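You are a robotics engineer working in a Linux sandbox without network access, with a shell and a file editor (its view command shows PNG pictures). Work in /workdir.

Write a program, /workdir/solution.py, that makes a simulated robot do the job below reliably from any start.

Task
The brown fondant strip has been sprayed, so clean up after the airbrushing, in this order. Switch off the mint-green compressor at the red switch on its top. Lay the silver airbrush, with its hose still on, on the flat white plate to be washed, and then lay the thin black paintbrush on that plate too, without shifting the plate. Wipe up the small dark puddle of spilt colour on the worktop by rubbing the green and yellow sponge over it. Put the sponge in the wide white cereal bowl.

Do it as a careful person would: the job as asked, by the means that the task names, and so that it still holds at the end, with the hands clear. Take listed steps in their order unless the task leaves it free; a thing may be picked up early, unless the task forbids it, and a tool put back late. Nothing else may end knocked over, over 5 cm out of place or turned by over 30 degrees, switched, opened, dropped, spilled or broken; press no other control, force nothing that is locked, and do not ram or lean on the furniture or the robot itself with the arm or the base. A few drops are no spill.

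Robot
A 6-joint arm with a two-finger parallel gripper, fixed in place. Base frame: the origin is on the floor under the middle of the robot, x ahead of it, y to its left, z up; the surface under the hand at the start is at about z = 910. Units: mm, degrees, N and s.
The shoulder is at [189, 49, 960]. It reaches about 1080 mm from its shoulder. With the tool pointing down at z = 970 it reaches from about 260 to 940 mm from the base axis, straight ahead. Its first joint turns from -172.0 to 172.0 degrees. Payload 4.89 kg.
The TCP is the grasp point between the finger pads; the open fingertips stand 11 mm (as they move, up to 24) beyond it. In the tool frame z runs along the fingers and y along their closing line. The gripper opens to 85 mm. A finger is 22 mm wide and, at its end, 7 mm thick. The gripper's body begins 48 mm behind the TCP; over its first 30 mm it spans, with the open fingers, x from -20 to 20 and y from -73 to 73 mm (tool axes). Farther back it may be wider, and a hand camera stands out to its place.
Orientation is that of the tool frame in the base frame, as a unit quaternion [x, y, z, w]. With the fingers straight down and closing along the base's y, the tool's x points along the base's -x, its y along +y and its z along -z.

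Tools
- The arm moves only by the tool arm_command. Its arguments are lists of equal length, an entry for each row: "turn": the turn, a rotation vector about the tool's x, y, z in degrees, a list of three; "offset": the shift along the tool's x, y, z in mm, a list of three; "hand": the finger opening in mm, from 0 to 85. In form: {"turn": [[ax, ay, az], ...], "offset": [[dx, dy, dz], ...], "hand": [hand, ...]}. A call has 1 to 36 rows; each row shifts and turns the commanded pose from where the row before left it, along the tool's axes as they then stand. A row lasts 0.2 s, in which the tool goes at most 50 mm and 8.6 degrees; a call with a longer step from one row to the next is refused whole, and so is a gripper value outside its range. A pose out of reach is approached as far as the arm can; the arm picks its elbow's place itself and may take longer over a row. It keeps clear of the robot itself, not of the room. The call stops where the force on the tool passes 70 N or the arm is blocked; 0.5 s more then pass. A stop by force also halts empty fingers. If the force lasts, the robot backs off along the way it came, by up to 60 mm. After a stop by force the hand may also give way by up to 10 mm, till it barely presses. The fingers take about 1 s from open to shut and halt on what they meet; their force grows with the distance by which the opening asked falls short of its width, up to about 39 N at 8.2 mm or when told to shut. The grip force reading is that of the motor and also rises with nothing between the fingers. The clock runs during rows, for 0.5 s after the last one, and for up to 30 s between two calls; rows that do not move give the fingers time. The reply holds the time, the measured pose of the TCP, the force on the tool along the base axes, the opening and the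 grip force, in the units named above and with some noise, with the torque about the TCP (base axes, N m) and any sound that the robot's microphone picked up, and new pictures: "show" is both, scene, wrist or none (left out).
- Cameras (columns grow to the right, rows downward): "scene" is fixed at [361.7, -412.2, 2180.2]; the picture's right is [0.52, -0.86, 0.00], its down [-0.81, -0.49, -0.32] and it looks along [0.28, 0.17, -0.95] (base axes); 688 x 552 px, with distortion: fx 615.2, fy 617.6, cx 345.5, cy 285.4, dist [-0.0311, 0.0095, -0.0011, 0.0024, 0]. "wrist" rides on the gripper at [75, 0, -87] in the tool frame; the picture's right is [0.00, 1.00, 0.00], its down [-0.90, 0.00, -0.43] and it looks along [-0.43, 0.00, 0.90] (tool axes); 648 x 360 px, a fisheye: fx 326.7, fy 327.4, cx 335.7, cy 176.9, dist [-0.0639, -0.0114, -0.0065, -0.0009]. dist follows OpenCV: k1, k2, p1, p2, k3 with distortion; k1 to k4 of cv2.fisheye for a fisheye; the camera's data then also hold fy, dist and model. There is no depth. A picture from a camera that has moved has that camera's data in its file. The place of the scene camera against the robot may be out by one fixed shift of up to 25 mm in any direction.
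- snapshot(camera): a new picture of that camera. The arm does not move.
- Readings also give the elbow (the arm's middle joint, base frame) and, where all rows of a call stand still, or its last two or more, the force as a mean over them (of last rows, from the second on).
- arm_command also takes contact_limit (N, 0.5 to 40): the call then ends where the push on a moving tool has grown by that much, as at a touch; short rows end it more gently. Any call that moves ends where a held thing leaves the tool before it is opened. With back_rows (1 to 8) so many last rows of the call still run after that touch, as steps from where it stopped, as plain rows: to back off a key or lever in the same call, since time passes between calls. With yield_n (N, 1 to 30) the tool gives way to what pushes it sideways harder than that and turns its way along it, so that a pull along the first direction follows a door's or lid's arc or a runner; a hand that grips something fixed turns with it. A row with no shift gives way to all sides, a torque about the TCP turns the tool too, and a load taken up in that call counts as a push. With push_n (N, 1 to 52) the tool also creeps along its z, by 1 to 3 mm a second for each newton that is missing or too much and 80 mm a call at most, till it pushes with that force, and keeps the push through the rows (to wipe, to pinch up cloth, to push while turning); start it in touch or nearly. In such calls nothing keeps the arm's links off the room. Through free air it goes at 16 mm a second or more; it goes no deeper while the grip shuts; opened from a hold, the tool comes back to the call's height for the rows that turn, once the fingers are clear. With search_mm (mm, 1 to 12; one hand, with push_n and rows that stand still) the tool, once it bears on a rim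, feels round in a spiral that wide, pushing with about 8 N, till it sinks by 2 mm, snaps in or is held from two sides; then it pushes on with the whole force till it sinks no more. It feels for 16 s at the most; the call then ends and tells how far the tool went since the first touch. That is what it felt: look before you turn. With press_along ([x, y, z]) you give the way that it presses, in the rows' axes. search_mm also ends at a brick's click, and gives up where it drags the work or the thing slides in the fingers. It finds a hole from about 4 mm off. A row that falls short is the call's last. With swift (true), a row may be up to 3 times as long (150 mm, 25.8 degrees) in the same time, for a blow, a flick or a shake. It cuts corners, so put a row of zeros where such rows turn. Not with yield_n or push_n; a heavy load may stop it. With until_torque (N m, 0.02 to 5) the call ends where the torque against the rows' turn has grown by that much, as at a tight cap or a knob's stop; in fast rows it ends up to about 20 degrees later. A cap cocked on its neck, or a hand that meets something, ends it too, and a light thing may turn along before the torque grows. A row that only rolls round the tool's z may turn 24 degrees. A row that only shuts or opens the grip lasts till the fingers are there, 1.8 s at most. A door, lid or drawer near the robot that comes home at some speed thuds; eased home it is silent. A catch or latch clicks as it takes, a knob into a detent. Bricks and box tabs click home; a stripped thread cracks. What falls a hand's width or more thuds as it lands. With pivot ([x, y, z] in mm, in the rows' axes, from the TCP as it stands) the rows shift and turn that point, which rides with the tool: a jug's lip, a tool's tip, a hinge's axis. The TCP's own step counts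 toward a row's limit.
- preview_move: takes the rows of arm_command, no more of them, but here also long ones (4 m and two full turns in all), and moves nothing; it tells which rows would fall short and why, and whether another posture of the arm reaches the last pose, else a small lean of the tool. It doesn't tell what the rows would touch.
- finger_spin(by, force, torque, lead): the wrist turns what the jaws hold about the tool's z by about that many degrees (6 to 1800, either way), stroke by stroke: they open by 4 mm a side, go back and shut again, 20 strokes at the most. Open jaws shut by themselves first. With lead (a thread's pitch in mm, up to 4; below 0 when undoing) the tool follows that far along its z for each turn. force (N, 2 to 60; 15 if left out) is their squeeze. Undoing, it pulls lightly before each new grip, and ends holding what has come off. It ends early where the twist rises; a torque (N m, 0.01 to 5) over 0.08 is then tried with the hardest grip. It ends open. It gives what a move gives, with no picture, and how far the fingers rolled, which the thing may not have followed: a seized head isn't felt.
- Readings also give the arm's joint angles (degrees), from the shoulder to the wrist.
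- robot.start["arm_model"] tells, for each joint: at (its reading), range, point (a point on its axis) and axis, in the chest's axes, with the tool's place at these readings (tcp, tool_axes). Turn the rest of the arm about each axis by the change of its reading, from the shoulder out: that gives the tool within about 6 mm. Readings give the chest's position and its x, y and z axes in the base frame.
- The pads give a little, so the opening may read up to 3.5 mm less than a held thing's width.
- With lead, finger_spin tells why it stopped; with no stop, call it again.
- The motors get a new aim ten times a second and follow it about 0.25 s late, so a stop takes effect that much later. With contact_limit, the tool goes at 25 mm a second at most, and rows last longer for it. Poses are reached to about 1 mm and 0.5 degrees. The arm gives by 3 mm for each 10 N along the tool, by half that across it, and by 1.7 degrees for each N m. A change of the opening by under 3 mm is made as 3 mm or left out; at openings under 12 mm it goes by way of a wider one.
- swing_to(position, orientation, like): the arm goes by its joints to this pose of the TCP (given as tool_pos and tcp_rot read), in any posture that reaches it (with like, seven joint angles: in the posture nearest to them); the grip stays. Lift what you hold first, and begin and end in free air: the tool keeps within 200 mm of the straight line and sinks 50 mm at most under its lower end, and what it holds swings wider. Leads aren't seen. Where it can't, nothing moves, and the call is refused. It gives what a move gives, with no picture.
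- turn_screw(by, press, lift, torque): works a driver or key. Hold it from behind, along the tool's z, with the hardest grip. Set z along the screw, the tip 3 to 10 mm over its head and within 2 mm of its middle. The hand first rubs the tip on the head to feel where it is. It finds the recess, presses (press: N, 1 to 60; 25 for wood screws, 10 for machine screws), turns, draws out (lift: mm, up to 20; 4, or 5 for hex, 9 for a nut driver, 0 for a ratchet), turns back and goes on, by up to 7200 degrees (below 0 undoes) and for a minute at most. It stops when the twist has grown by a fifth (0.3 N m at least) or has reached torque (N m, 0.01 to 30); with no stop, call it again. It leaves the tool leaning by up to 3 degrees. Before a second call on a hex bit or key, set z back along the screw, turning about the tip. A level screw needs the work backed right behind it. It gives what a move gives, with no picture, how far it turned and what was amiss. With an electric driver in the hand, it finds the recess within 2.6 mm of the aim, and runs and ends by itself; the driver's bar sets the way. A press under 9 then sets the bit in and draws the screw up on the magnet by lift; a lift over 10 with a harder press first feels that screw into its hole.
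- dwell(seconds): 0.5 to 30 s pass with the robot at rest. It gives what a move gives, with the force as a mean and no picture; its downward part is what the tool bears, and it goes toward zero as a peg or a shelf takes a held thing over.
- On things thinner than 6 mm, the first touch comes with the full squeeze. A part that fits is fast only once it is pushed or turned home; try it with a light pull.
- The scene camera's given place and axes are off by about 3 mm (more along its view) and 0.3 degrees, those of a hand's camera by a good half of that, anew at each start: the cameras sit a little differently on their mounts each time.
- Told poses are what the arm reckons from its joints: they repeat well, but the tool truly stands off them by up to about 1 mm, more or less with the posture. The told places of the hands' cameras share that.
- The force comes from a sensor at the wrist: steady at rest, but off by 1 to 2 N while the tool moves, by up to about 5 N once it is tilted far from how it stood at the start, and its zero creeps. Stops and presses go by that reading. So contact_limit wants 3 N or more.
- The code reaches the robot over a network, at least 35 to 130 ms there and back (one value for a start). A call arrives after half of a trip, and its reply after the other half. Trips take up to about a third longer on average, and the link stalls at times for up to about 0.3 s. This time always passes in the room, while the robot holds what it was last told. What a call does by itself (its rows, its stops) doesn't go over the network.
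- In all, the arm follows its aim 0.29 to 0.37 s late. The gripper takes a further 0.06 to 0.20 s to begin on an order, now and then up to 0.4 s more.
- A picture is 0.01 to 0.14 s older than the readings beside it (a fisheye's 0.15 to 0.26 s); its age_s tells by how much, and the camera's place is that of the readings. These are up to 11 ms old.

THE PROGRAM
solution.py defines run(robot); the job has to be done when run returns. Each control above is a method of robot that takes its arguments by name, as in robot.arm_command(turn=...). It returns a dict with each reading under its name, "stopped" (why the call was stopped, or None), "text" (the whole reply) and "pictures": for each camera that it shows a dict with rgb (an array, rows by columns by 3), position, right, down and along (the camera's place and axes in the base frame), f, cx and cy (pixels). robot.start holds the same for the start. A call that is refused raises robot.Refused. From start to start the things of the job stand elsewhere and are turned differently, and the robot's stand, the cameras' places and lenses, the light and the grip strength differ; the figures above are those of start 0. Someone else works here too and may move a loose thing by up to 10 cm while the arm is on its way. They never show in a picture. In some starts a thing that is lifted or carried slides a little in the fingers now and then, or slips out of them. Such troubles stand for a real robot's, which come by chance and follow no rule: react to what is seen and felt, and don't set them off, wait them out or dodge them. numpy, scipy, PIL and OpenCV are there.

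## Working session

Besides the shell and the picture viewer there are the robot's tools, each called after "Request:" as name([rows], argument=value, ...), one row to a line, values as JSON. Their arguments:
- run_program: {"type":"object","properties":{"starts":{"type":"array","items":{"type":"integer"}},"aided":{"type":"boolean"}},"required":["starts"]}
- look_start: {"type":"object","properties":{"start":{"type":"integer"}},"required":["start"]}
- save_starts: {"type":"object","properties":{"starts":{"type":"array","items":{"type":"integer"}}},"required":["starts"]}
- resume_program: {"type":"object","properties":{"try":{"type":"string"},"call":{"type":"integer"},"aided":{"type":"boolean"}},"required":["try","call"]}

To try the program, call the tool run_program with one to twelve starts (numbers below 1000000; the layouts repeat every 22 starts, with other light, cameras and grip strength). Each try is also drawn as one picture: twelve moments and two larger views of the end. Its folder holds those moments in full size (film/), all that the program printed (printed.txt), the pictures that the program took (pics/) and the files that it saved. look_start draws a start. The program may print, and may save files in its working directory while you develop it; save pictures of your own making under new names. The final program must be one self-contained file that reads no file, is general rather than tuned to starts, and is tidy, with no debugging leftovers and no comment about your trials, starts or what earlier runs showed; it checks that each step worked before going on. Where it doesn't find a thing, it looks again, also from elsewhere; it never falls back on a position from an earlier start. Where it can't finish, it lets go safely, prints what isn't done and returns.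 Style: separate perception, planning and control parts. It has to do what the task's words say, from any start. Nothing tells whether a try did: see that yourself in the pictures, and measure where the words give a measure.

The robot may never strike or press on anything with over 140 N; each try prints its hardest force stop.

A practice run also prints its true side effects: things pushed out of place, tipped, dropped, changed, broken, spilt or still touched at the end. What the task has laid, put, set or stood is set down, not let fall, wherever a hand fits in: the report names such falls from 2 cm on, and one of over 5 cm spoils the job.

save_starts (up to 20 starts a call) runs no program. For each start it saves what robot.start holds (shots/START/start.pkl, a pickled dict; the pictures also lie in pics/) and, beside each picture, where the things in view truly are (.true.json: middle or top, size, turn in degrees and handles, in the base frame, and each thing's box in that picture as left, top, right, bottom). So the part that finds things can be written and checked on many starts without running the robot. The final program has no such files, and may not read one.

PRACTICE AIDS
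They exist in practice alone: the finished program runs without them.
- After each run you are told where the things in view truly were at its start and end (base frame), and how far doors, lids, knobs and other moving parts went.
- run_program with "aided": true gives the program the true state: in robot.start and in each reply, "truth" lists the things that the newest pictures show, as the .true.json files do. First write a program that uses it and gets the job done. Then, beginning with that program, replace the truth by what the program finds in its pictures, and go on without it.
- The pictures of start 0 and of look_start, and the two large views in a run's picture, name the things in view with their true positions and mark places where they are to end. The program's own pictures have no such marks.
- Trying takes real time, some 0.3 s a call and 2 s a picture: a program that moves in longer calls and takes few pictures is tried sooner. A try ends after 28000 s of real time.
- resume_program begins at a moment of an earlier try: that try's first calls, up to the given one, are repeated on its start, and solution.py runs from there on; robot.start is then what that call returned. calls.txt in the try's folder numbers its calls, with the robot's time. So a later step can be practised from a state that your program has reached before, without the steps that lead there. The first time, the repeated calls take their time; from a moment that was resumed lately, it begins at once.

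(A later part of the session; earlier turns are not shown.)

```bash
cd /workdir; sed -n 222,268p src/1_perc.py; cat src/2_plan.py; cat src/3_ctrl.py
```

```text
        framed = np.array([
            view.at(cv2.dilate(mint.astype(np.uint8), view.brush(14)),
                    np.array([Thing(rocker, heading).point(*spot) for spot in frame])).mean()
            if value > 0.2 and value >= dial[(i + np.arange(-8, 9)) % len(dial)].max() else 0
            for i, (heading, value) in enumerate(zip(headings, dial))])
        best = int(np.argmax(framed * dial))
        if framed[best] > 0.6:
            found.append(Thing(rocker, wrap(headings[best]), framed[best] * dial[best]))
    return best_first(found)


def find_discs(view, radius):
    """White round things of this radius, scored by the share of the rim that shows."""
    level = view.blur(np.clip(view.coolness, -0.5, 0) + 0.4 * np.log(view.blue), 1.5)
    slope = np.stack(np.gradient(level, view.step)[::-1], -1)
    seen = cv2.erode(view.seen.astype(np.uint8), view.brush(7)).astype(np.float32)
    edges = slope / np.maximum(np.linalg.norm(slope, axis=-1, keepdims=True), 0.03) * seen[..., None]
    half = int(radius / view.step) + 6
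    offsets = np.dstack(np.meshgrid(*[np.arange(-half, half + 1) * view.step] * 2))
    length = np.linalg.norm(offsets, axis=-1) + 1e-6
    band = np.exp(-0.5 * ((length - radius) / 2.5) ** 2)
    votes = sum(cv2.filter2D(edges[..., i], -1, -band * offsets[..., i] / length / band.sum(),
                             borderType=cv2.BORDER_CONSTANT) for i in range(2))
    peaks = (votes == cv2.dilate(votes, np.ones((15, 15)))) & (votes > 0.1)
    spokes, found = ring(1.0, 120), []
    for middle in view.places(peaks)[np.argsort(-votes[peaks])[:8]]:
        growth = 0.0
        for window in (9.0, 6.0, 4.0, 4.0):
            radii = radius + growth + np.arange(-window, window + 0.1, 0.5)
            places = middle + spokes[:, None] * radii[:, None]
            fall = -(view.at(slope[..., 0], places) * spokes[:, :1] + view.at(slope[..., 1], places) * spokes[:, 1:])
            peak = fall.argmax(axis=1)
            shown = view.at(seen, middle + radius * spokes) > 0.9
            rim = shown & (fall.max(axis=1) > 0.014) & (peak > 0) & (peak < len(radii) - 1)
            if rim.sum() < 30:
                break
            excess, weights = radii[peak] - radius, rim.astype(float)
            for _ in range(6):
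                move = np.linalg.lstsq(spokes * weights[:, None], (excess - growth) * weights, rcond=None)[0]
                growth = np.clip(np.median((excess - spokes @ move)[rim]), -3, 3)
                misfit = excess - spokes @ move - growth
                weights = rim / np.hypot(1, misfit / 1.5)
            middle = middle + move
        else:
            sharp = rim & (np.abs(misfit) < 2.2)
            inside = view.at(view.coolness, middle + 0.87 * radius * spokes[sharp])
            if sharp.sum() > max(28, 0.55 * shown.sum()) and np.median(inside) > -0.16:


# ======================================================================================
# Planning
# ======================================================================================

class Kinematics:
    """The arm's joints, from the model that the robot tells at the start."""

    def __init__(self, start):
        model = start["arm_model"]
        chest, origin = np.array(start["chest axes"], float), np.array(start["chest position"], float)
        self.moving = [i for i, (low, high) in enumerate(model["range"]) if high > low]
        self.zero = np.array(model["at"])[self.moving]
        self.ranges = np.array(model["range"])[self.moving]
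        self.points = np.array(model["point"])[self.moving] @ chest + origin
        self.axes = np.array(model["axis"])[self.moving] @ chest
        self.axes /= np.linalg.norm(self.axes, axis=1, keepdims=True)
        self.tcp = np.array(model["tcp"]) @ chest + origin
        self.tool = Rotation.from_matrix((np.array(model["tool_axes"]) @ chest).T).as_matrix()

    def joints(self, reading):
        return np.array(reading["joint angles"], float)[self.moving]

    def forward(self, joints):
        """TCP, tool axes, and a point on and the direction of each joint's axis."""
        turns = Rotation.from_rotvec(self.axes * np.radians(joints - self.zero)[:, None]).as_matrix()
        turn, shift, points, axes = np.eye(3), np.zeros(3), [], []
        for point, axis, own in zip(self.points, self.axes, turns):
            points.append(turn @ point + shift)
            axes.append(turn @ axis)
            shift = shift + turn @ (point - own @ point)
            turn = turn @ own
        return turn @ self.tcp + shift, turn @ self.tool, np.array(points), np.array(axes)

    def links(self, joints):
        """The arm as capsules (start, end, radius), from the base to the hand."""
        tcp, tool, points, axes = self.forward(joints)
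        elbow = points[2] + axes[2] * ((points[1] - points[2]) @ axes[2])
        wrist = points[5] + axes[5] * ((points[4] - points[5]) @ axes[5])
        chain = [points[0], points[1], elbow, points[2], points[3], points[4], wrist, tcp - 60 * tool[:, 2], tcp]
        return list(zip(chain, chain[1:], (85, 80, 80, 65, 70, 70, 75, 70))) + [
            (chain[-2], tcp + tool @ (85, 0, -95), 35)]

    def reaches(self, pose):
        """Whether the arm takes this pose with its elbow up and room to spare in each joint."""
        joints = np.array([heading_of(pose.position) - 10, 30, 70, 100, 90, 0.0])
        joints[5] = wrap(joints[0] - pose.heading)
        for _ in range(40):
            tcp, tool, points, axes = self.forward(joints)
            error = np.r_[pose.position - tcp, 300 * Rotation.from_matrix(pose.axes @ tool.T).as_rotvec()]
            if np.abs(error).max() < 0.2:
                joints[5] = wrap(joints[5])
                return bool(np.all(joints > self.ranges[:, 0] + 13) and np.all(joints < self.ranges[:, 1] - 20))
            jacobian = np.r_[np.cross(axes, tcp - points).T, 300 * axes.T]
            step = np.degrees(np.linalg.solve(jacobian.T @ jacobian + 25 * np.eye(6), jacobian.T @ error))
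            joints += step * min(1.0, 20 / np.abs(step).max())
            joints[2] = max(joints[2], 1.0)
        return False


@dataclass(frozen=True)
class Pose:
    """A TCP pose. The fingers close level, across `heading`, and lean towards it by `lean`.

    The hand camera then looks along the heading.
    """
    position: np.ndarray
    heading: float
    lean: float = 0.0

    @property
    def axes(self):
        return Rotation.from_euler("ZY", (self.heading, 180 - self.lean), degrees=True).as_matrix()

    def moved(self, ahead=0.0, left=0.0, up=0.0):
        shift = ahead * direction(self.heading) + left * direction(self.heading + 90)
        return replace(self, position=self.position + np.r_[shift, up])

    def at_height(self, z):
        return self.moved(up=z - self.position[2])


def fingertip_pose(xy, z, heading, lean, opening, bite=0.0):
    """The pose that has the fingers' lowest edge at height z.

    Over xy lies the middle of the pads' level cut `bite` above that edge.
    """
    sin, cos = np.sin(np.radians(lean)), np.cos(np.radians(lean))
    length = fingertip_length(opening)
    cut = (min(bite * cos / max(sin, 1e-6), FINGER_WIDTH * cos) - bite * sin / cos) / 2
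    ahead = length * sin - FINGER_WIDTH / 2 * cos + cut
    return Pose(np.r_[xy - ahead * direction(heading), z + length * cos + FINGER_WIDTH / 2 * sin], heading, lean)


def path(start, end, stride):
    """Poses along the straight way, eased at both ends; the wrist never turns past its back."""
    bearings = heading_of(start.position), heading_of(end.position)
    turn = (wrap(end.heading - bearings[1]) - wrap(start.heading - bearings[0]) + wrap(bearings[1] - bearings[0]))
    shift, tilt = end.position - start.position, end.lean - start.lean
    count = int(np.ceil(max(np.linalg.norm(shift) / stride, np.hypot(turn, tilt) / min(8.0, 3 + stride / 8), 1)))
    steps = np.ones(count) if count < 4 else np.r_[0.3, 0.7, np.ones(count - 2), 0.7, 0.3]
    return [Pose(start.position + shift * part, start.heading + turn * part, start.lean + tilt * part)
            for part in np.cumsum(steps) / steps.sum()]


def rubbing_path(middle, puddle, turns=4):
    """Loops that take the held sponge over all of the puddle's outline."""
    offsets = puddle.outline - middle.position[:2]
    spans = [np.abs(offsets @ direction(middle.heading + quarter)).max() for quarter in (0, 90)]
    along, across = (np.clip(span - size / 2 + 22, 18, 50) for span, size in zip(spans, SPONGE_SIZE))
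    angles = np.linspace(0, 2 * np.pi * turns, 9 * turns + 1)[1:]
    growth = np.minimum(1, np.minimum(angles, angles[-1] - angles) / 2)
    return [middle.moved(along * size * np.cos(angle), across * size * np.sin(angle))
            for angle, size in zip(angles, growth)]


def ground_height(places, plate):
    """Height of the plate, or else the worktop, at places."""
    radius = np.linalg.norm(places - plate.xy, axis=-1)
    return np.where(radius > PLATE_RADIUS + 1, WORKTOP, np.interp(radius, (PLATE_WELL, PLATE_RADIUS), (PLATE_FLOOR, PLATE_RIM)))


def underside(tool, ends, plate, along=0.0):
    """Height of a straight tool's underside, which may lie on the plate or across its rim."""
    middle, stations, slopes = np.mean(ends), np.linspace(*ends, 80), np.linspace(-0.35, 0.35, 71)
    ground = ground_height(np.array([tool.point(station) for station in stations]), plate)
    heights = (ground - slopes[:, None] * (stations - middle)).max(axis=1)
    return float(heights.min() + slopes[heights.argmin()] * (along - middle))


@dataclass(frozen=True)
class Grip:
    """Where to pinch a slim tool: the place along it and the height for the fingertips."""
    along: float
    floor: float
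    may_feel: bool  # bare, flat ground is there for the fingertips to touch


def choose_grip(tool, ends, grips, clutter, plate, barred):
    """The grip nearest the first at which the fingers get down beside the tool unhindered.

    `barred` are places where they have come down on something before.
    """
    options = []
    for along, (hose, strip) in zip(grips, clutter):
        ground = ground_height(under_fingers(tool, along, FINGER_WIDTH / 2 + 3), plate)
        level = underside(tool, ends, plate, along)
        floor = max(ground.max(), STRIP_TOP if strip > 0.04 else WORKTOP, level - 10)
        cost = (abs(along - grips[0]) / 600 + hose + max(0.0, floor - level) / 30 + 0.03 * (np.ptp(ground) > 5)
                + sum(max(0.0, 1 - distance(tool.point(along), place) / 40) for place in barred))
        options.append((cost, Grip(along, float(floor), bool(floor - ground.min() < 0.5))))
    return min(options, key=lambda option: option[0])[1]


class Setback(Exception):
    """Something did not go as planned; the step may be tried again."""


class Planner:
    """Chooses hand poses that the arm can take."""

    def __init__(self, kinematics):
        self.kinematics = kinematics

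    def first_in_reach(self, options, purpose):
        """The first option, a tuple of poses, that is wholly in reach."""
        for poses in options:
            if all(self.kinematics.reaches(pose) for pose in poses):
                return poses
        raise Setback(f"no way to {purpose} is in reach")

    def look(self, xy, z, heading=None):
        """A pose at a clear height from which the camera sees a place as steeply as it can."""
        def options():
            headings = [heading_of(xy)] if heading is None else [heading, heading_of(xy)]
            for way in headings:
                for lean, rise in [(lean, 11) for lean in range(0, 41, 4)] + [(40, 5), (40, 0)]:
                    camera = Pose(np.zeros(3), way, lean).axes @ CAMERA_PLACE
                    back = (CLEAR_HEIGHT + camera[2] - z) * np.tan(np.radians(CAMERA_TILT + lean - rise))
                    yield (Pose(np.r_[xy - back * direction(way) - camera[:2], CLEAR_HEIGHT], way, lean),)
        return self.first_in_reach(options(), "look there")[0]

    def above(self, pose, z):
        """The pose raised to z, drawn in towards the robot as far as its reach demands."""
        inwards = np.r_[-direction(heading_of(pose.position)), 0]
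        options = ((replace(pose, position=pose.at_height(z).position + back * inwards),) for back in range(0, 301, 20))
        return self.first_in_reach(options, "raise the hand")[0]

    def lookouts(self, bearing):
        """High poses near the robot that uncover the worktop to both cameras by turns."""
        poses = [Pose(np.r_[radius * direction(bearing + swing), WORKTOP + height], bearing + swing, lean)
                 for swing, radius, height, lean in
                 ((15, 430, 340, 0), (-42, 430, 340, 0), (-35, 680, 270, 15), (0, 680, 290, 15), (-12, 380, 340, -12))]
        return [pose for pose in poses if self.kinematics.reaches(pose)]

    def press(self, switch, along):
        """The pose that has the shut fingers' lower edge on the rocker, `along` from its middle."""
        def options():
            for lean in range(16, 50, 2):
                pose = fingertip_pose(switch.point(along), ROCKER_TOP, switch.heading, lean, 0)
                yield pose, pose.moved(up=20)
        return self.first_in_reach(options(), "press the switch")[0]

    def move_airbrush(self, airbrush, grip, plate, hose_anchor):
        """Poses that take the airbrush and lay it a little off the plate's middle, valve to anchor."""
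        def options():
            for turn in (0, -20, 20, -45, 45):
                heading = heading_of(hose_anchor - plate.xy) + airbrush.side * 90 + turn
                goal = Thing(plate.xy, heading, side=airbrush.side).point(grip.along - np.mean(AIRBRUSH_ENDS), -27)
                for back in (0, 180):
                    for lean in range(20, 50, 2):
                        take = fingertip_pose(airbrush.point(grip.along), grip.floor, airbrush.heading + back,
                                              lean, SLIM_OPENING, 4)
                        lay = fingertip_pose(goal, PLATE_FLOOR, heading + back, lean, 10, 4)
                        yield take, lay, lay.moved(up=AIRBRUSH_CARRY_HEIGHT - 5)
        return self.first_in_reach(options(), "move the airbrush")[:2]

    def move_paintbrush(self, brush, grip, spot):
        """Poses that take the paintbrush and lay it level at the spot."""
        def nearest_first(thing):
            return sorted((0, 180), key=lambda back: abs(wrap(thing.heading + back - heading_of(thing.xy) + 10)))

        def options():
            goal = Thing(spot.xy, spot.heading + nearest_first(spot)[0])
            for lean in range(0, 41, 5):
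                for back in nearest_first(brush):
                    take = fingertip_pose(brush.point(grip.along), grip.floor, brush.heading + back, lean, SLIM_OPENING, 4)
                    lay = fingertip_pose(goal.point(-grip.along if back else grip.along), PLATE_FLOOR, goal.heading, lean, 8, 4)
                    yield take, take.moved(-30, up=90), lay, lay.moved(10, up=CARRY_HEIGHT)
        take, _, lay, _ = self.first_in_reach(options(), "move the paintbrush")
        return take, lay

    def take_sponge(self, sponge, rests_on):
        """The pose that has the fingers either side of the sponge, clear of its underside."""
        headings = sorted((sponge.heading, sponge.heading + 180),
                          key=lambda heading: abs(wrap(heading - heading_of(sponge.xy) + 15)))
        options = ((fingertip_pose(sponge.xy, rests_on + SPONGE_CLEARANCE, heading, 0, SPONGE_SQUEEZE, 4),)
                   for heading in headings)
        return self.first_in_reach(options, "take the sponge")[0]

    def upright_over(self, xy, z, heading):
        """An upright pose over a place, turned as little from `heading` as the arm allows."""
        options = ((Pose(np.r_[xy, z], heading + turn), Pose(np.r_[xy, z + 60], heading + turn))
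                   for turn in (0, 30, -30, 60, -60, 90, -90))
        return self.first_in_reach(options, "get over that place")[0]


def paintbrush_spot(plate, airbrush):
    """Where the paintbrush is to lie: alongside the airbrush, just clear of its cup."""
    frame = Thing(plate.xy, airbrush.heading, side=airbrush.side)
    barrel = (airbrush.xy - plate.xy) @ (frame.point(0, 1) - plate.xy)
    return Thing(frame.point(0, np.clip(barrel + 47, 0, 50)), airbrush.heading)


def lies_on_plate(tool, ends, plate):
    """Whether a slim tool lies well within the plate, its tips at most just over the rim."""
    return (distance(tool.point(np.mean(ends)), plate.xy) < PLATE_WELL
            and all(distance(tool.point(end), plate.xy) < PLATE_RADIUS + 5 for end in ends))


# ======================================================================================
# Control
# ======================================================================================

class Arm:
    """Moves the hand and keeps the robot's newest reading."""

    FAST, CARRY, SLOW, CREEP = 42.0, 22.0, 10.0, 2.0  # mm a row
    MOST_ROWS = 36
    LOOSE = 1.8  # grip force under which nothing is held

    def __init__(self, robot):
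        self.robot = robot
        self.reading = robot.start
        self.opening = float(np.clip(self.reading["opening"], 0, FULL_OPENING))
        self.held_width = None
        self.heard_click = False

    @property
    def pose(self):
        axes = Rotation.from_quat(self.reading["tcp_rot"]).as_matrix()
        heading = heading_of(axes[:, 1]) - 90
        lean = np.degrees(np.arctan2(axes[:2, 2] @ direction(heading), -axes[2, 2]))
        return Pose(np.array(self.reading["tool_pos"], float), heading, float(lean))

    def follow(self, poses, rest=0, show=None, **options):
        """Run through poses, a row each, then rest. Tells whether it got through unstopped."""
        position = np.array(self.reading["tool_pos"], float)
        axes = Rotation.from_quat(self.reading["tcp_rot"]).as_matrix()
        rows = []
        for pose in poses:
            rows.append((Rotation.from_matrix(axes.T @ pose.axes).as_rotvec(degrees=True).tolist(),
                         (axes.T @ (pose.position - position)).tolist()))
            position, axes = pose.position, pose.axes
        rows += [([0.0] * 3, [0.0] * 3)] * rest
        while rows:
            (turns, offsets), rows = zip(*rows[:self.MOST_ROWS]), rows[self.MOST_ROWS:]
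            if show and not rows:
                options["show"] = show
            try:
                self.reading = self.robot.arm_command(turn=list(turns), offset=list(offsets),
                                                      hand=[self.opening] * len(turns), **options)
            except self.robot.Refused as refusal:
                raise Setback(f"a move was refused: {refusal}") from None
            self.heard_click |= "click" in self.reading["text"]
            self.check_hold()
            if self.reading["stopped"]:
                return False
        return True

    def check_hold(self):
        if self.held_width is None:
            return
        if ("left the tool" in (self.reading["stopped"] or "") or self.reading["opening"] < self.held_width - 4
                or self.reading["gripper_force"] < self.LOOSE):
            self.held_width = None
            raise Setback("it slipped out of the fingers")

    def move(self, *goals, stride=FAST, show=None):
        """Go through free air by way of the goals, and settle at the last."""
        corners = (self.pose,) + goals
        poses = [pose for start, end in zip(corners, goals) for pose in path(start, end, stride)]
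        if not self.follow(poses, rest=3 if show else 1, show=show):
            raise Setback("the arm was stopped on its way")
        if np.linalg.norm(self.pose.position - goals[-1].position) > 12:
            raise Setback("the arm fell short of its goal")

    def touch_down(self, goal, forces=(4.5, 4.5), trusted=1.8, overshoot=8.0, stride=CREEP):
        """Sink to where something bears on the hand; gives that height over the goal's.

        The force reading is noisy on the move, so a touch more than `trusted` above the goal
        counts only once it has stood up to each of the forces in turn.
        """
        height, stops = np.inf, 0
        for _ in range(14):
            untouched = self.follow(path(self.pose, goal.moved(up=-overshoot), stride), contact_limit=forces[stops])
            last, height = height, self.pose.position[2] - goal.position[2]
            stops = stops + 1 if last - height < 1.5 else 1
            if untouched or height < trusted or stops == len(forces):
                break
        return height

    def set_fingers(self, opening):
        self.held_width = None
        self.opening = float(opening)
        self.follow([], rest=2)

    def grip(self, opening, least, most):
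        """Shut the fingers on a thing that should read between `least` and `most` wide."""
        self.set_fingers(opening)
        width = self.reading["opening"]
        if not least <= width <= most or self.reading["gripper_force"] < self.LOOSE:
            raise Setback(f"the fingers closed to {width:.1f} mm without a hold")
        self.held_width = width

    def grip_rod(self, least, most):
        """Grip a slim, rigid thing; a strong hand takes it again with less than its full force."""
        self.grip(0, least, most)
        share = PINCH_FORCE / self.reading["gripper_force"]
        opening = self.held_width + 0.8 - FULL_SQUEEZE * share
        if share < 0.88 and opening > 3.5:
            self.grip(opening, least, most)

    def let_go(self):
        """Set down what is held where it is, and free the fingers."""
        if self.held_width is not None:
            pose = self.pose
            floor = fingertip_pose(pose.position[:2], WORKTOP, pose.heading, pose.lean, self.held_width)
            with suppress(Setback):
                self.touch_down(pose.at_height(floor.position[2]))
        width = self.reading["opening"]
        self.set_fingers(SLIM_OPENING if width < SLIM_OPENING + 5 else FULL_OPENING)
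```

```bash
cd /workdir; cat src/4_job.py; cat dev/make.sh; cat dev/sum.sh; cat dev/ed.py
```

```text
# ======================================================================================
# The job
# ======================================================================================

@dataclass(frozen=True)
class Kind:
    """How to find one of the things."""
    name: str
    find: object
    height: float      # of what the camera is aimed at
    sure: float        # score above which a find is believed anywhere
    least: float       # score above which it is believed where the thing is expected
    farthest: float    # from the robot
    ends: tuple = ()   # of a slim tool, along it
    grips: tuple = ()  # places along a slim tool where it may be pinched, the best first


SWITCH = Kind("switch", find_switch, ROCKER_TOP, 0.4, 0.25, 1200)
PLATE = Kind("plate", find_plate, PLATE_RIM, 0.6, 0.33, 1100)
AIRBRUSH = Kind("airbrush", find_airbrush, WORKTOP + 6, 0.58, 0.45, 1200, AIRBRUSH_ENDS, AIRBRUSH_GRIPS)
PAINTBRUSH = Kind("paintbrush", find_paintbrush, WORKTOP + 4, 0.75, 0.58, 1080, PAINTBRUSH_ENDS, PAINTBRUSH_GRIPS)
PUDDLE = Kind("puddle", find_puddle, WORKTOP, 0.8, 0.35, 950)
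SPONGE = Kind("sponge", find_sponge, WORKTOP + 30, 0.6, 0.35, 950)
BOWL = Kind("bowl", find_bowl, BOWL_RIM, 0.6, 0.3, 950)


class Scout:
    """Takes the cameras to where they are needed and keeps track of the things."""

    STRAY = 350.0  # how far from its last sure place a thing is sought

    def __init__(self, arm, planner):
        self.arm, self.planner = arm, planner
        self.shifts, self.pictured = [], None
        self.bearing = heading_of(arm.pose.position)
        self.known, self.confirmed = {}, set()

    def wrist(self):
        """The hand camera's newest picture; open, empty fingers also help to calibrate it."""
        reading = self.arm.reading
        if reading is not self.pictured and len(self.shifts) < 5 and reading["opening"] > FULL_OPENING - 2:
            shift = wrist_camera_shift(reading)
            if shift is not None:
                self.shifts.append(shift)
        self.pictured = reading
        shift = np.median(self.shifts, axis=0) if self.shifts else np.zeros(3)
        return wrist_picture(reading, shift, holds_sponge=(self.arm.held_width or 0) > SLIM_OPENING)

    def scene(self):
        kinematics, reading = self.planner.kinematics, self.arm.reading
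        return scene_picture(reading, kinematics.links(kinematics.joints(reading)))

    def find(self, kind, picture, near=None, reach=170.0, **options):
        """Finds of a kind in a picture, the best first: near a place, or anywhere in range."""
        if near is None:
            near, reach = np.array([500.0, 0.0]), 800.0
        if kind is PAINTBRUSH:
            options["plate"] = self.known.get(PLATE)
        return [thing for thing in kind.find(picture, near, reach, **options)
                if 250 < np.linalg.norm(thing.xy) < kind.farthest and distance(thing.xy, near) < 1.3 * reach]

    def support(self, kind, thing):
        """Height of what a loose thing lies on."""
        if kind.ends and PLATE in self.known:
            return underside(thing, kind.ends, self.known[PLATE])
        in_bowl = kind is SPONGE and BOWL in self.known and distance(thing.xy, self.known[BOWL].xy) < 45
        return BOWL_SEAT if in_bowl else WORKTOP

    def spot(self, kind, guess, reach=170.0):
        """The thing as the hand camera's newest picture shows it near a guess, or None.

        A faint find counts if it lies just as the guess does.
        """
        options = {"rests_on": self.support(kind, guess)} if kind in (AIRBRUSH, PAINTBRUSH, SPONGE) else {}
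        found = [thing for thing in self.find(kind, self.wrist(), guess.xy, reach, **options)
                 if thing.score > kind.least * (0.72 if kind.ends and guess.agrees(thing, 12, 7) else 1.0)]
        return max(found, default=None,
                   key=lambda thing: thing.score - distance(thing.xy, guess.xy) / 1000 + 0.08 * (thing.side == guess.side))

    def take_stock(self):
        """Note where things seem to be from the start's pictures."""
        self.wrist()
        scene = self.scene()
        for kind in (SWITCH, PLATE, AIRBRUSH, PAINTBRUSH, PUDDLE, SPONGE, BOWL):
            found = self.find(kind, scene)
            if found and found[0].score > kind.sure:
                self.known[kind] = found[0]
        if SWITCH in self.known:
            self.bearing = heading_of(self.known[SWITCH].xy)

    def travel(self, goal, show="wrist"):
        """Take the empty hand to a high pose. Long ways lead by the robot's side of the worktop."""
        arm, vias = self.arm, []
        if arm.pose.position[2] < CLEAR_HEIGHT - 20:
            arm.move(self.planner.above(arm.pose, CLEAR_HEIGHT - 15))
        start = arm.pose
        if distance(start.position, goal.position) > 350:
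            middle = (start.position + goal.position) / 2
            radius = np.clip(np.linalg.norm(middle[:2]), 400, 700)
            height = max(middle[2], CLEAR_HEIGHT + 40)
            vias = [Pose(np.r_[radius * direction(heading_of(middle)), height], heading_of(middle),
                         (start.lean + goal.lean) / 2)]
        arm.opening = FULL_OPENING
        arm.move(*vias, goal, show=show)

    def inspect(self, kind, guess, asides):
        """Look closely at where a thing is thought to be; gives what is seen there, or None."""
        def look(thing, aside):
            aim = thing.xy + aside * direction(heading_of(thing.xy) + 90)
            self.travel(self.planner.look(aim, kind.height, thing.heading if kind is SWITCH else None))
            return self.spot(kind, thing)

        for aside in asides:
            seen = look(guess, aside)
            if seen and distance(seen.xy, guess.xy) > 45:
                seen = look(seen, aside)
            if seen:
                return seen
        return None

    def guesses(self, kind):
        """Places where a thing may be, and whether it is expected there; the likeliest first."""
        last, doubtful = self.known.get(kind), []
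        if last:
            yield last, True
        near, reach = (last.xy, self.STRAY) if kind in self.confirmed else (None, None)
        for lookout in self.planner.lookouts(self.bearing):
            self.travel(lookout, show="both")
            for thing in best_first(self.find(kind, self.scene(), near, reach) + self.find(kind, self.wrist(), near, reach)):
                if thing.score > kind.sure:
                    yield thing, True
                elif thing.score > kind.least:
                    doubtful.append(thing)
        for thing in best_first(doubtful)[:4]:
            yield thing, False

    def locate(self, kind):
        """Find a thing for certain: where it was last, else from lookouts round the worktop."""
        visited = []
        for guess, expected in self.guesses(kind):
            if any(distance(guess.xy, place) < 40 for place in visited):
                continue
            visited.append(guess.xy)
            seen = self.inspect(kind, guess, (0, -90, 90) if expected else (0,))
            if seen and (seen.score > kind.sure or expected and distance(seen.xy, guess.xy) < 130):
                self.known[kind] = seen
                self.confirmed.add(kind)
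                return seen
        raise Setback(f"the {kind.name} is not to be seen")


class Job:
    """The steps of the job; each tells whether its end is seen to hold."""

    TRIES = 7

    def __init__(self, robot):
        self.arm = Arm(robot)
        self.planner = Planner(Kinematics(robot.start))
        self.scout = Scout(self.arm, self.planner)
        self.known = self.scout.known
        self.hose_anchor = None
        self.barred = []  # places where the fingers came down on something
        self.to_lay_anew = {}  # tools that fell, with the tries left to set them down properly

    def close_in(self, kind, plan, hover, opening, last_look):
        """Bring the fingers just over a thing, looking on the way that it has not been moved.

        `plan(thing)` gives poses, the first of them the grasp; the last plan is returned.
        """
        arm, scout, thing, doubted = self.arm, self.scout, self.known[kind], False
        for _ in range(6):
            arm.opening = FULL_OPENING
            arm.move(plan(thing)[0].moved(-hover[0], up=hover[1]), show="wrist")
            seen = scout.spot(kind, thing, 120)
            if seen is None:
                raise Setback(f"the {kind.name} is no longer there")
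            stayed, thing = thing.agrees(seen, 22, 15), seen
            self.known[kind] = thing
            if stayed:
                poses = plan(thing)
                arm.opening = opening
                arm.move(poses[0].moved(-8 * np.sin(np.radians(poses[0].lean)), up=last_look + 18),
                         poses[0].moved(up=last_look), stride=arm.SLOW, show="wrist")
                seen = scout.spot(kind, thing, 60)
                if doubted or seen and thing.agrees(seen, 22, 7):
                    return poses
            doubted = stayed
        raise Setback(f"the {kind.name} does not stay in one place")

    def choose_grip(self, kind, tool):
        clutter = clutter_beside(self.scout.wrist(), tool, self.scout.support(kind, tool), kind.grips)
        return choose_grip(tool, kind.ends, kind.grips, clutter, self.known[PLATE], self.barred)

    def pinch(self, kind, take, grip, least, most):
        """Lower the fingers astride a slim tool, by feel where the ground allows, and grip it."""
        arm = self.arm
        height = arm.touch_down(take) if grip.may_feel else arm.touch_down(take.moved(up=2.2), overshoot=0)
        if height > (5.0 if self.scout.support(kind, self.known[kind]) < WORKTOP + 2 else 8.0):
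            self.barred.append(self.known[kind].point(grip.along))
            raise Setback("the fingers came down on something")
        if grip.may_feel or height > 1.5:
            arm.move(arm.pose.moved(up=1.0))
        arm.grip_rod(least, most)

    @contextmanager
    def carrying(self, kind):
        """However a carry ends, the thing is next sought under the hand."""
        self.to_lay_anew[kind] = 3
        try:
            yield
            self.to_lay_anew[kind] = 0
        finally:
            self.known[kind] = replace(self.known[kind], xy=self.arm.pose.position[:2])

    def hover_over(self, dish, goal, up):
        """Carry the held thing to `up` over a goal in the plate or bowl, which may have been moved.

        Gives the goal, shifted along with it.
        """
        arm = self.arm
        for _ in range(4):
            believed, seen = self.known[dish], None
            for ahead, left, higher in ((0, 0, 0), (35, 0, 5), (0, -90, 10), (0, 90, 10), (-70, 0, 10)):
                view = goal.moved(ahead, left, up + higher)
                if seen is None and (higher == 0 or self.planner.kinematics.reaches(view)):
                    arm.move(view, stride=arm.CARRY, show="wrist")
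                    seen = self.scout.spot(dish, believed, 130)
            if seen is None:
                raise Setback(f"the {dish.name} is no longer there")
            self.known[dish] = seen
            goal = replace(goal, position=goal.position + np.r_[seen.xy - believed.xy, 0])
            if distance(seen.xy, believed.xy) < 12:
                break
        arm.move(goal.moved(up=up), stride=arm.CARRY)
        return goal

    def set_down(self, dish, goal, up, feels_right, forces):
        """Lower the held thing till the dish bears it. An unexpected height calls for a new look."""
        arm = self.arm
        for tries_left in (2, 1, 0):
            goal = self.hover_over(dish, goal, up)
            height = arm.touch_down(goal, forces, trusted=7.0, overshoot=2 - feels_right[0])
            if feels_right[0] < height < feels_right[1] or not tries_left:
                return
            arm.move(goal.moved(up=up), stride=arm.SLOW)

    def lay_on_plate(self, lay, carry_height, earliest):
        arm = self.arm
        self.set_down(PLATE, lay, carry_height - (PLATE_FLOOR - WORKTOP), (-6, earliest), (4.0, 8.0, 13.0, 18.0))
        arm.set_fingers(SLIM_OPENING - 4)
        arm.move(arm.pose.moved(up=22), stride=arm.SLOW / 2)

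    def is_laid(self, kind):
        """Locate a tool; tells whether it lies on the plate already, and did not just fall there."""
        tool = self.scout.locate(kind)
        self.to_lay_anew[kind] = self.to_lay_anew.get(kind, 0) - 1
        return self.to_lay_anew[kind] < 0 and lies_on_plate(tool, kind.ends, self.known[PLATE])

    def seen_on_plate(self, kind):
        """Look at the plate; tells whether the tool lies on it from end to end."""
        plate = self.scout.locate(PLATE)
        seen = self.scout.spot(kind, self.known[kind], 110)
        if seen:
            self.known[kind] = seen
        return seen is not None and lies_on_plate(seen, kind.ends, plate)

    def switch_off(self):
        arm, scout = self.arm, self.scout
        switch = scout.locate(SWITCH)
        scout.bearing, lookout = heading_of(switch.xy), arm.pose
        for along in (-7.5, -10.0, -5.0):
            press = self.planner.press(switch, along)
            arm.opening, arm.heard_click = 0.0, False
            arm.move(press.moved(-15, up=45), press.moved(up=14), stride=arm.SLOW)
            arm.set_fingers(0)
            for force in (4.5, 6.0, 10.0, 14.0):
                if not arm.heard_click:
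                    arm.follow(path(arm.pose, press.moved(up=-7), arm.CREEP), contact_limit=force)
            arm.move(press.moved(-15, up=45), stride=arm.SLOW)
            arm.opening = FULL_OPENING
            arm.move(lookout, stride=arm.CARRY, show="wrist")
            glow = lamp_glow(scout.wrist(), switch)
            if arm.heard_click if glow is None else glow < 1.3:
                return True
        return False

    def lay_airbrush(self):
        arm, scout = self.arm, self.scout
        plate = scout.locate(PLATE)
        if self.is_laid(AIRBRUSH):
            return True
        if self.hose_anchor is None:
            self.hose_anchor = self.known[AIRBRUSH].point(0, -110)

        def plan(seen):
            grip = self.choose_grip(AIRBRUSH, seen)
            return *self.planner.move_airbrush(seen, grip, plate, self.hose_anchor), grip
        take, lay, grip = self.close_in(AIRBRUSH, plan, (55, 80), SLIM_OPENING, 22)
        self.pinch(AIRBRUSH, take, grip, 7.0, 14.0)
        with self.carrying(AIRBRUSH):
            held, side = arm.pose, self.known[AIRBRUSH].side
            lift = AIRBRUSH_CARRY_HEIGHT - (grip.floor - WORKTOP)
            arm.move(held.moved(-8, -3 * side, 10), held.moved(-35, -6 * side, lift), stride=arm.SLOW)
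            self.lay_on_plate(lay, AIRBRUSH_CARRY_HEIGHT, 25)
        return self.seen_on_plate(AIRBRUSH)

    def lay_paintbrush(self):
        arm, scout = self.arm, self.scout
        if self.is_laid(PAINTBRUSH):
            return True
        spot = paintbrush_spot(self.known[PLATE], self.known[AIRBRUSH])

        def plan(seen):
            grip = self.choose_grip(PAINTBRUSH, seen)
            return *self.planner.move_paintbrush(seen, grip, spot), grip
        take, lay, grip = self.close_in(PAINTBRUSH, plan, (30, 90), SLIM_OPENING, 18)
        self.pinch(PAINTBRUSH, take, grip, 5.0, 11.0)
        with self.carrying(PAINTBRUSH):
            arm.move(arm.pose.moved(up=CARRY_HEIGHT - (grip.floor - WORKTOP)), stride=arm.SLOW)
            self.lay_on_plate(lay, CARRY_HEIGHT, 14)
        return self.seen_on_plate(PAINTBRUSH)

    def take_sponge(self):
        arm, scout = self.arm, self.scout
        scout.locate(SPONGE)

        def plan(seen):
            return (self.planner.take_sponge(seen, scout.support(SPONGE, seen)),)
        take, = self.close_in(SPONGE, plan, (10, 100), FULL_OPENING, 36)
        if arm.touch_down(take, (6.0, 6.0), overshoot=0, stride=4.0) > 5:
            raise Setback("the fingers came down on something")
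        arm.grip(SPONGE_SQUEEZE, SPONGE_SQUEEZE - 4, SPONGE_SIZE[1] + 5)

    def rub(self, stain):
        """Rub the held sponge over a stain and look from the side; gives what is left, or None."""
        arm = self.arm
        down = self.planner.upright_over(stain.xy, SPONGE_LEVEL, arm.pose.heading)
        lifted = max(arm.pose.position[2], SPONGE_LEVEL + CARRY_HEIGHT)
        arm.move(arm.pose.at_height(lifted), down.at_height(lifted), down.moved(up=12), stride=arm.CARRY)
        arm.touch_down(down.moved(up=4), (3.5, 3.5))
        arm.follow(rubbing_path(down.at_height(arm.pose.position[2]), stain), push_n=7)
        side = np.sign((self.known[BOWL].xy - stain.xy) @ direction(down.heading + 90))
        arm.move(down.moved(up=70), down.moved(0, 150 * side, 80), stride=arm.CARRY, show="wrist")
        puddle = self.known[PUDDLE]
        left = self.scout.find(PUDDLE, self.scout.wrist(), puddle.xy, 70, least_area=120)
        return next((rest for rest in left if distance(rest.xy, puddle.xy) < 50), None)

    def wipe(self):
        for kind in (PUDDLE, BOWL):
            if kind not in self.scout.confirmed:
                self.scout.locate(kind)
        self.take_sponge()
        stain = self.known[PUDDLE]
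        with self.carrying(SPONGE):
            for _ in range(4):
                stain = self.rub(stain)
                if stain is None:
                    return True
        return False

    def stow_sponge(self):
        arm, scout = self.arm, self.scout
        if arm.held_width is None:
            scout.locate(BOWL)
            self.take_sponge()
        with self.carrying(SPONGE):
            over = BOWL_RIM + 14 - BOWL_SEAT
            goal = self.planner.upright_over(self.known[BOWL].xy, SPONGE_LEVEL + BOWL_SEAT - WORKTOP - 4, arm.pose.heading)
            arm.move(arm.pose.at_height(goal.position[2] + over), stride=arm.CARRY)
            self.set_down(BOWL, goal, over, (-9, 14), (4.0, 4.0))
            seated = arm.pose
            for _ in range(3):
                arm.set_fingers(FULL_OPENING)
                arm.move(seated.moved(up=over), stride=arm.SLOW)
                bowl = scout.locate(BOWL)
                if not sponge_at_fingers(scout.wrist(), arm.reading):
                    break
                arm.move(seated.moved(up=over), stride=arm.CARRY)
                arm.touch_down(seated, (6.0, 6.0), overshoot=0, stride=4.0)
                arm.set_fingers(SPONGE_SQUEEZE)
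        sponge = scout.spot(SPONGE, bowl, 60)
        return sponge is not None and distance(sponge.xy, bowl.xy) < 35

    def complete(self, step):
        for _ in range(self.TRIES):
            try:
                if step():
                    return True
            except Setback as setback:
                print(f"{step.__name__}: {setback}")
            with suppress(Setback):
                self.arm.let_go()
        return False

    def run(self):
        steps = [("switch the compressor off", self.switch_off),
                 ("lay the airbrush on the plate", self.lay_airbrush),
                 ("lay the paintbrush on the plate", self.lay_paintbrush),
                 ("wipe up the puddle", self.wipe),
                 ("put the sponge in the bowl", self.stow_sponge)]
        self.scout.take_stock()
        while steps and self.complete(steps[0][1]):
            steps.pop(0)
        with suppress(Setback):
            self.scout.travel(self.planner.lookouts(self.scout.bearing)[0], show=None)
        print("Not done: " + "; ".join(name for name, _ in steps) if steps else "All done.")


def run(robot):
    Job(robot).run()
#!/bin/sh
# make.sh [final | faults-dict]
cd /workdir; cat src/[0-4]_*.py > solution.py
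if [ "$1" != final ]; then [ -n "$1" ] && echo "__FAULTS__ = $1" >> solution.py; cat dev/tail.py >> solution.py; fi
python3 -m py_compile solution.py && wc -l solution.py
#!/bin/sh
# brief digest of the logs of one run number
for d in /workdir/runs/$1_*; do echo "== $(basename $d)"; grep -E "PRINT|CABINET|out of reach|TRUTH .*(plate|bowl)|\[\] *$" $d/log.txt | grep -v "least_area" | grep -v "^0.0" | cut -c1-150 | head -${2:-14}; done
class Ed:
    def __init__(s,f): s.f='/workdir/src/'+f; s.s=open(s.f).read()
    def rep(s,a,b):
        assert s.s.count(a)==1,(a,s.s.count(a)); s.s=s.s.replace(a,b); s.save()
    def between(s,a,b,new):
        i=s.s.index(a); j=s.s.index(b,i) if b else len(s.s); s.s=s.s[:i]+new+s.s[j:]; s.save()
    def save(s): open(s.f,'w').write(s.s)
```

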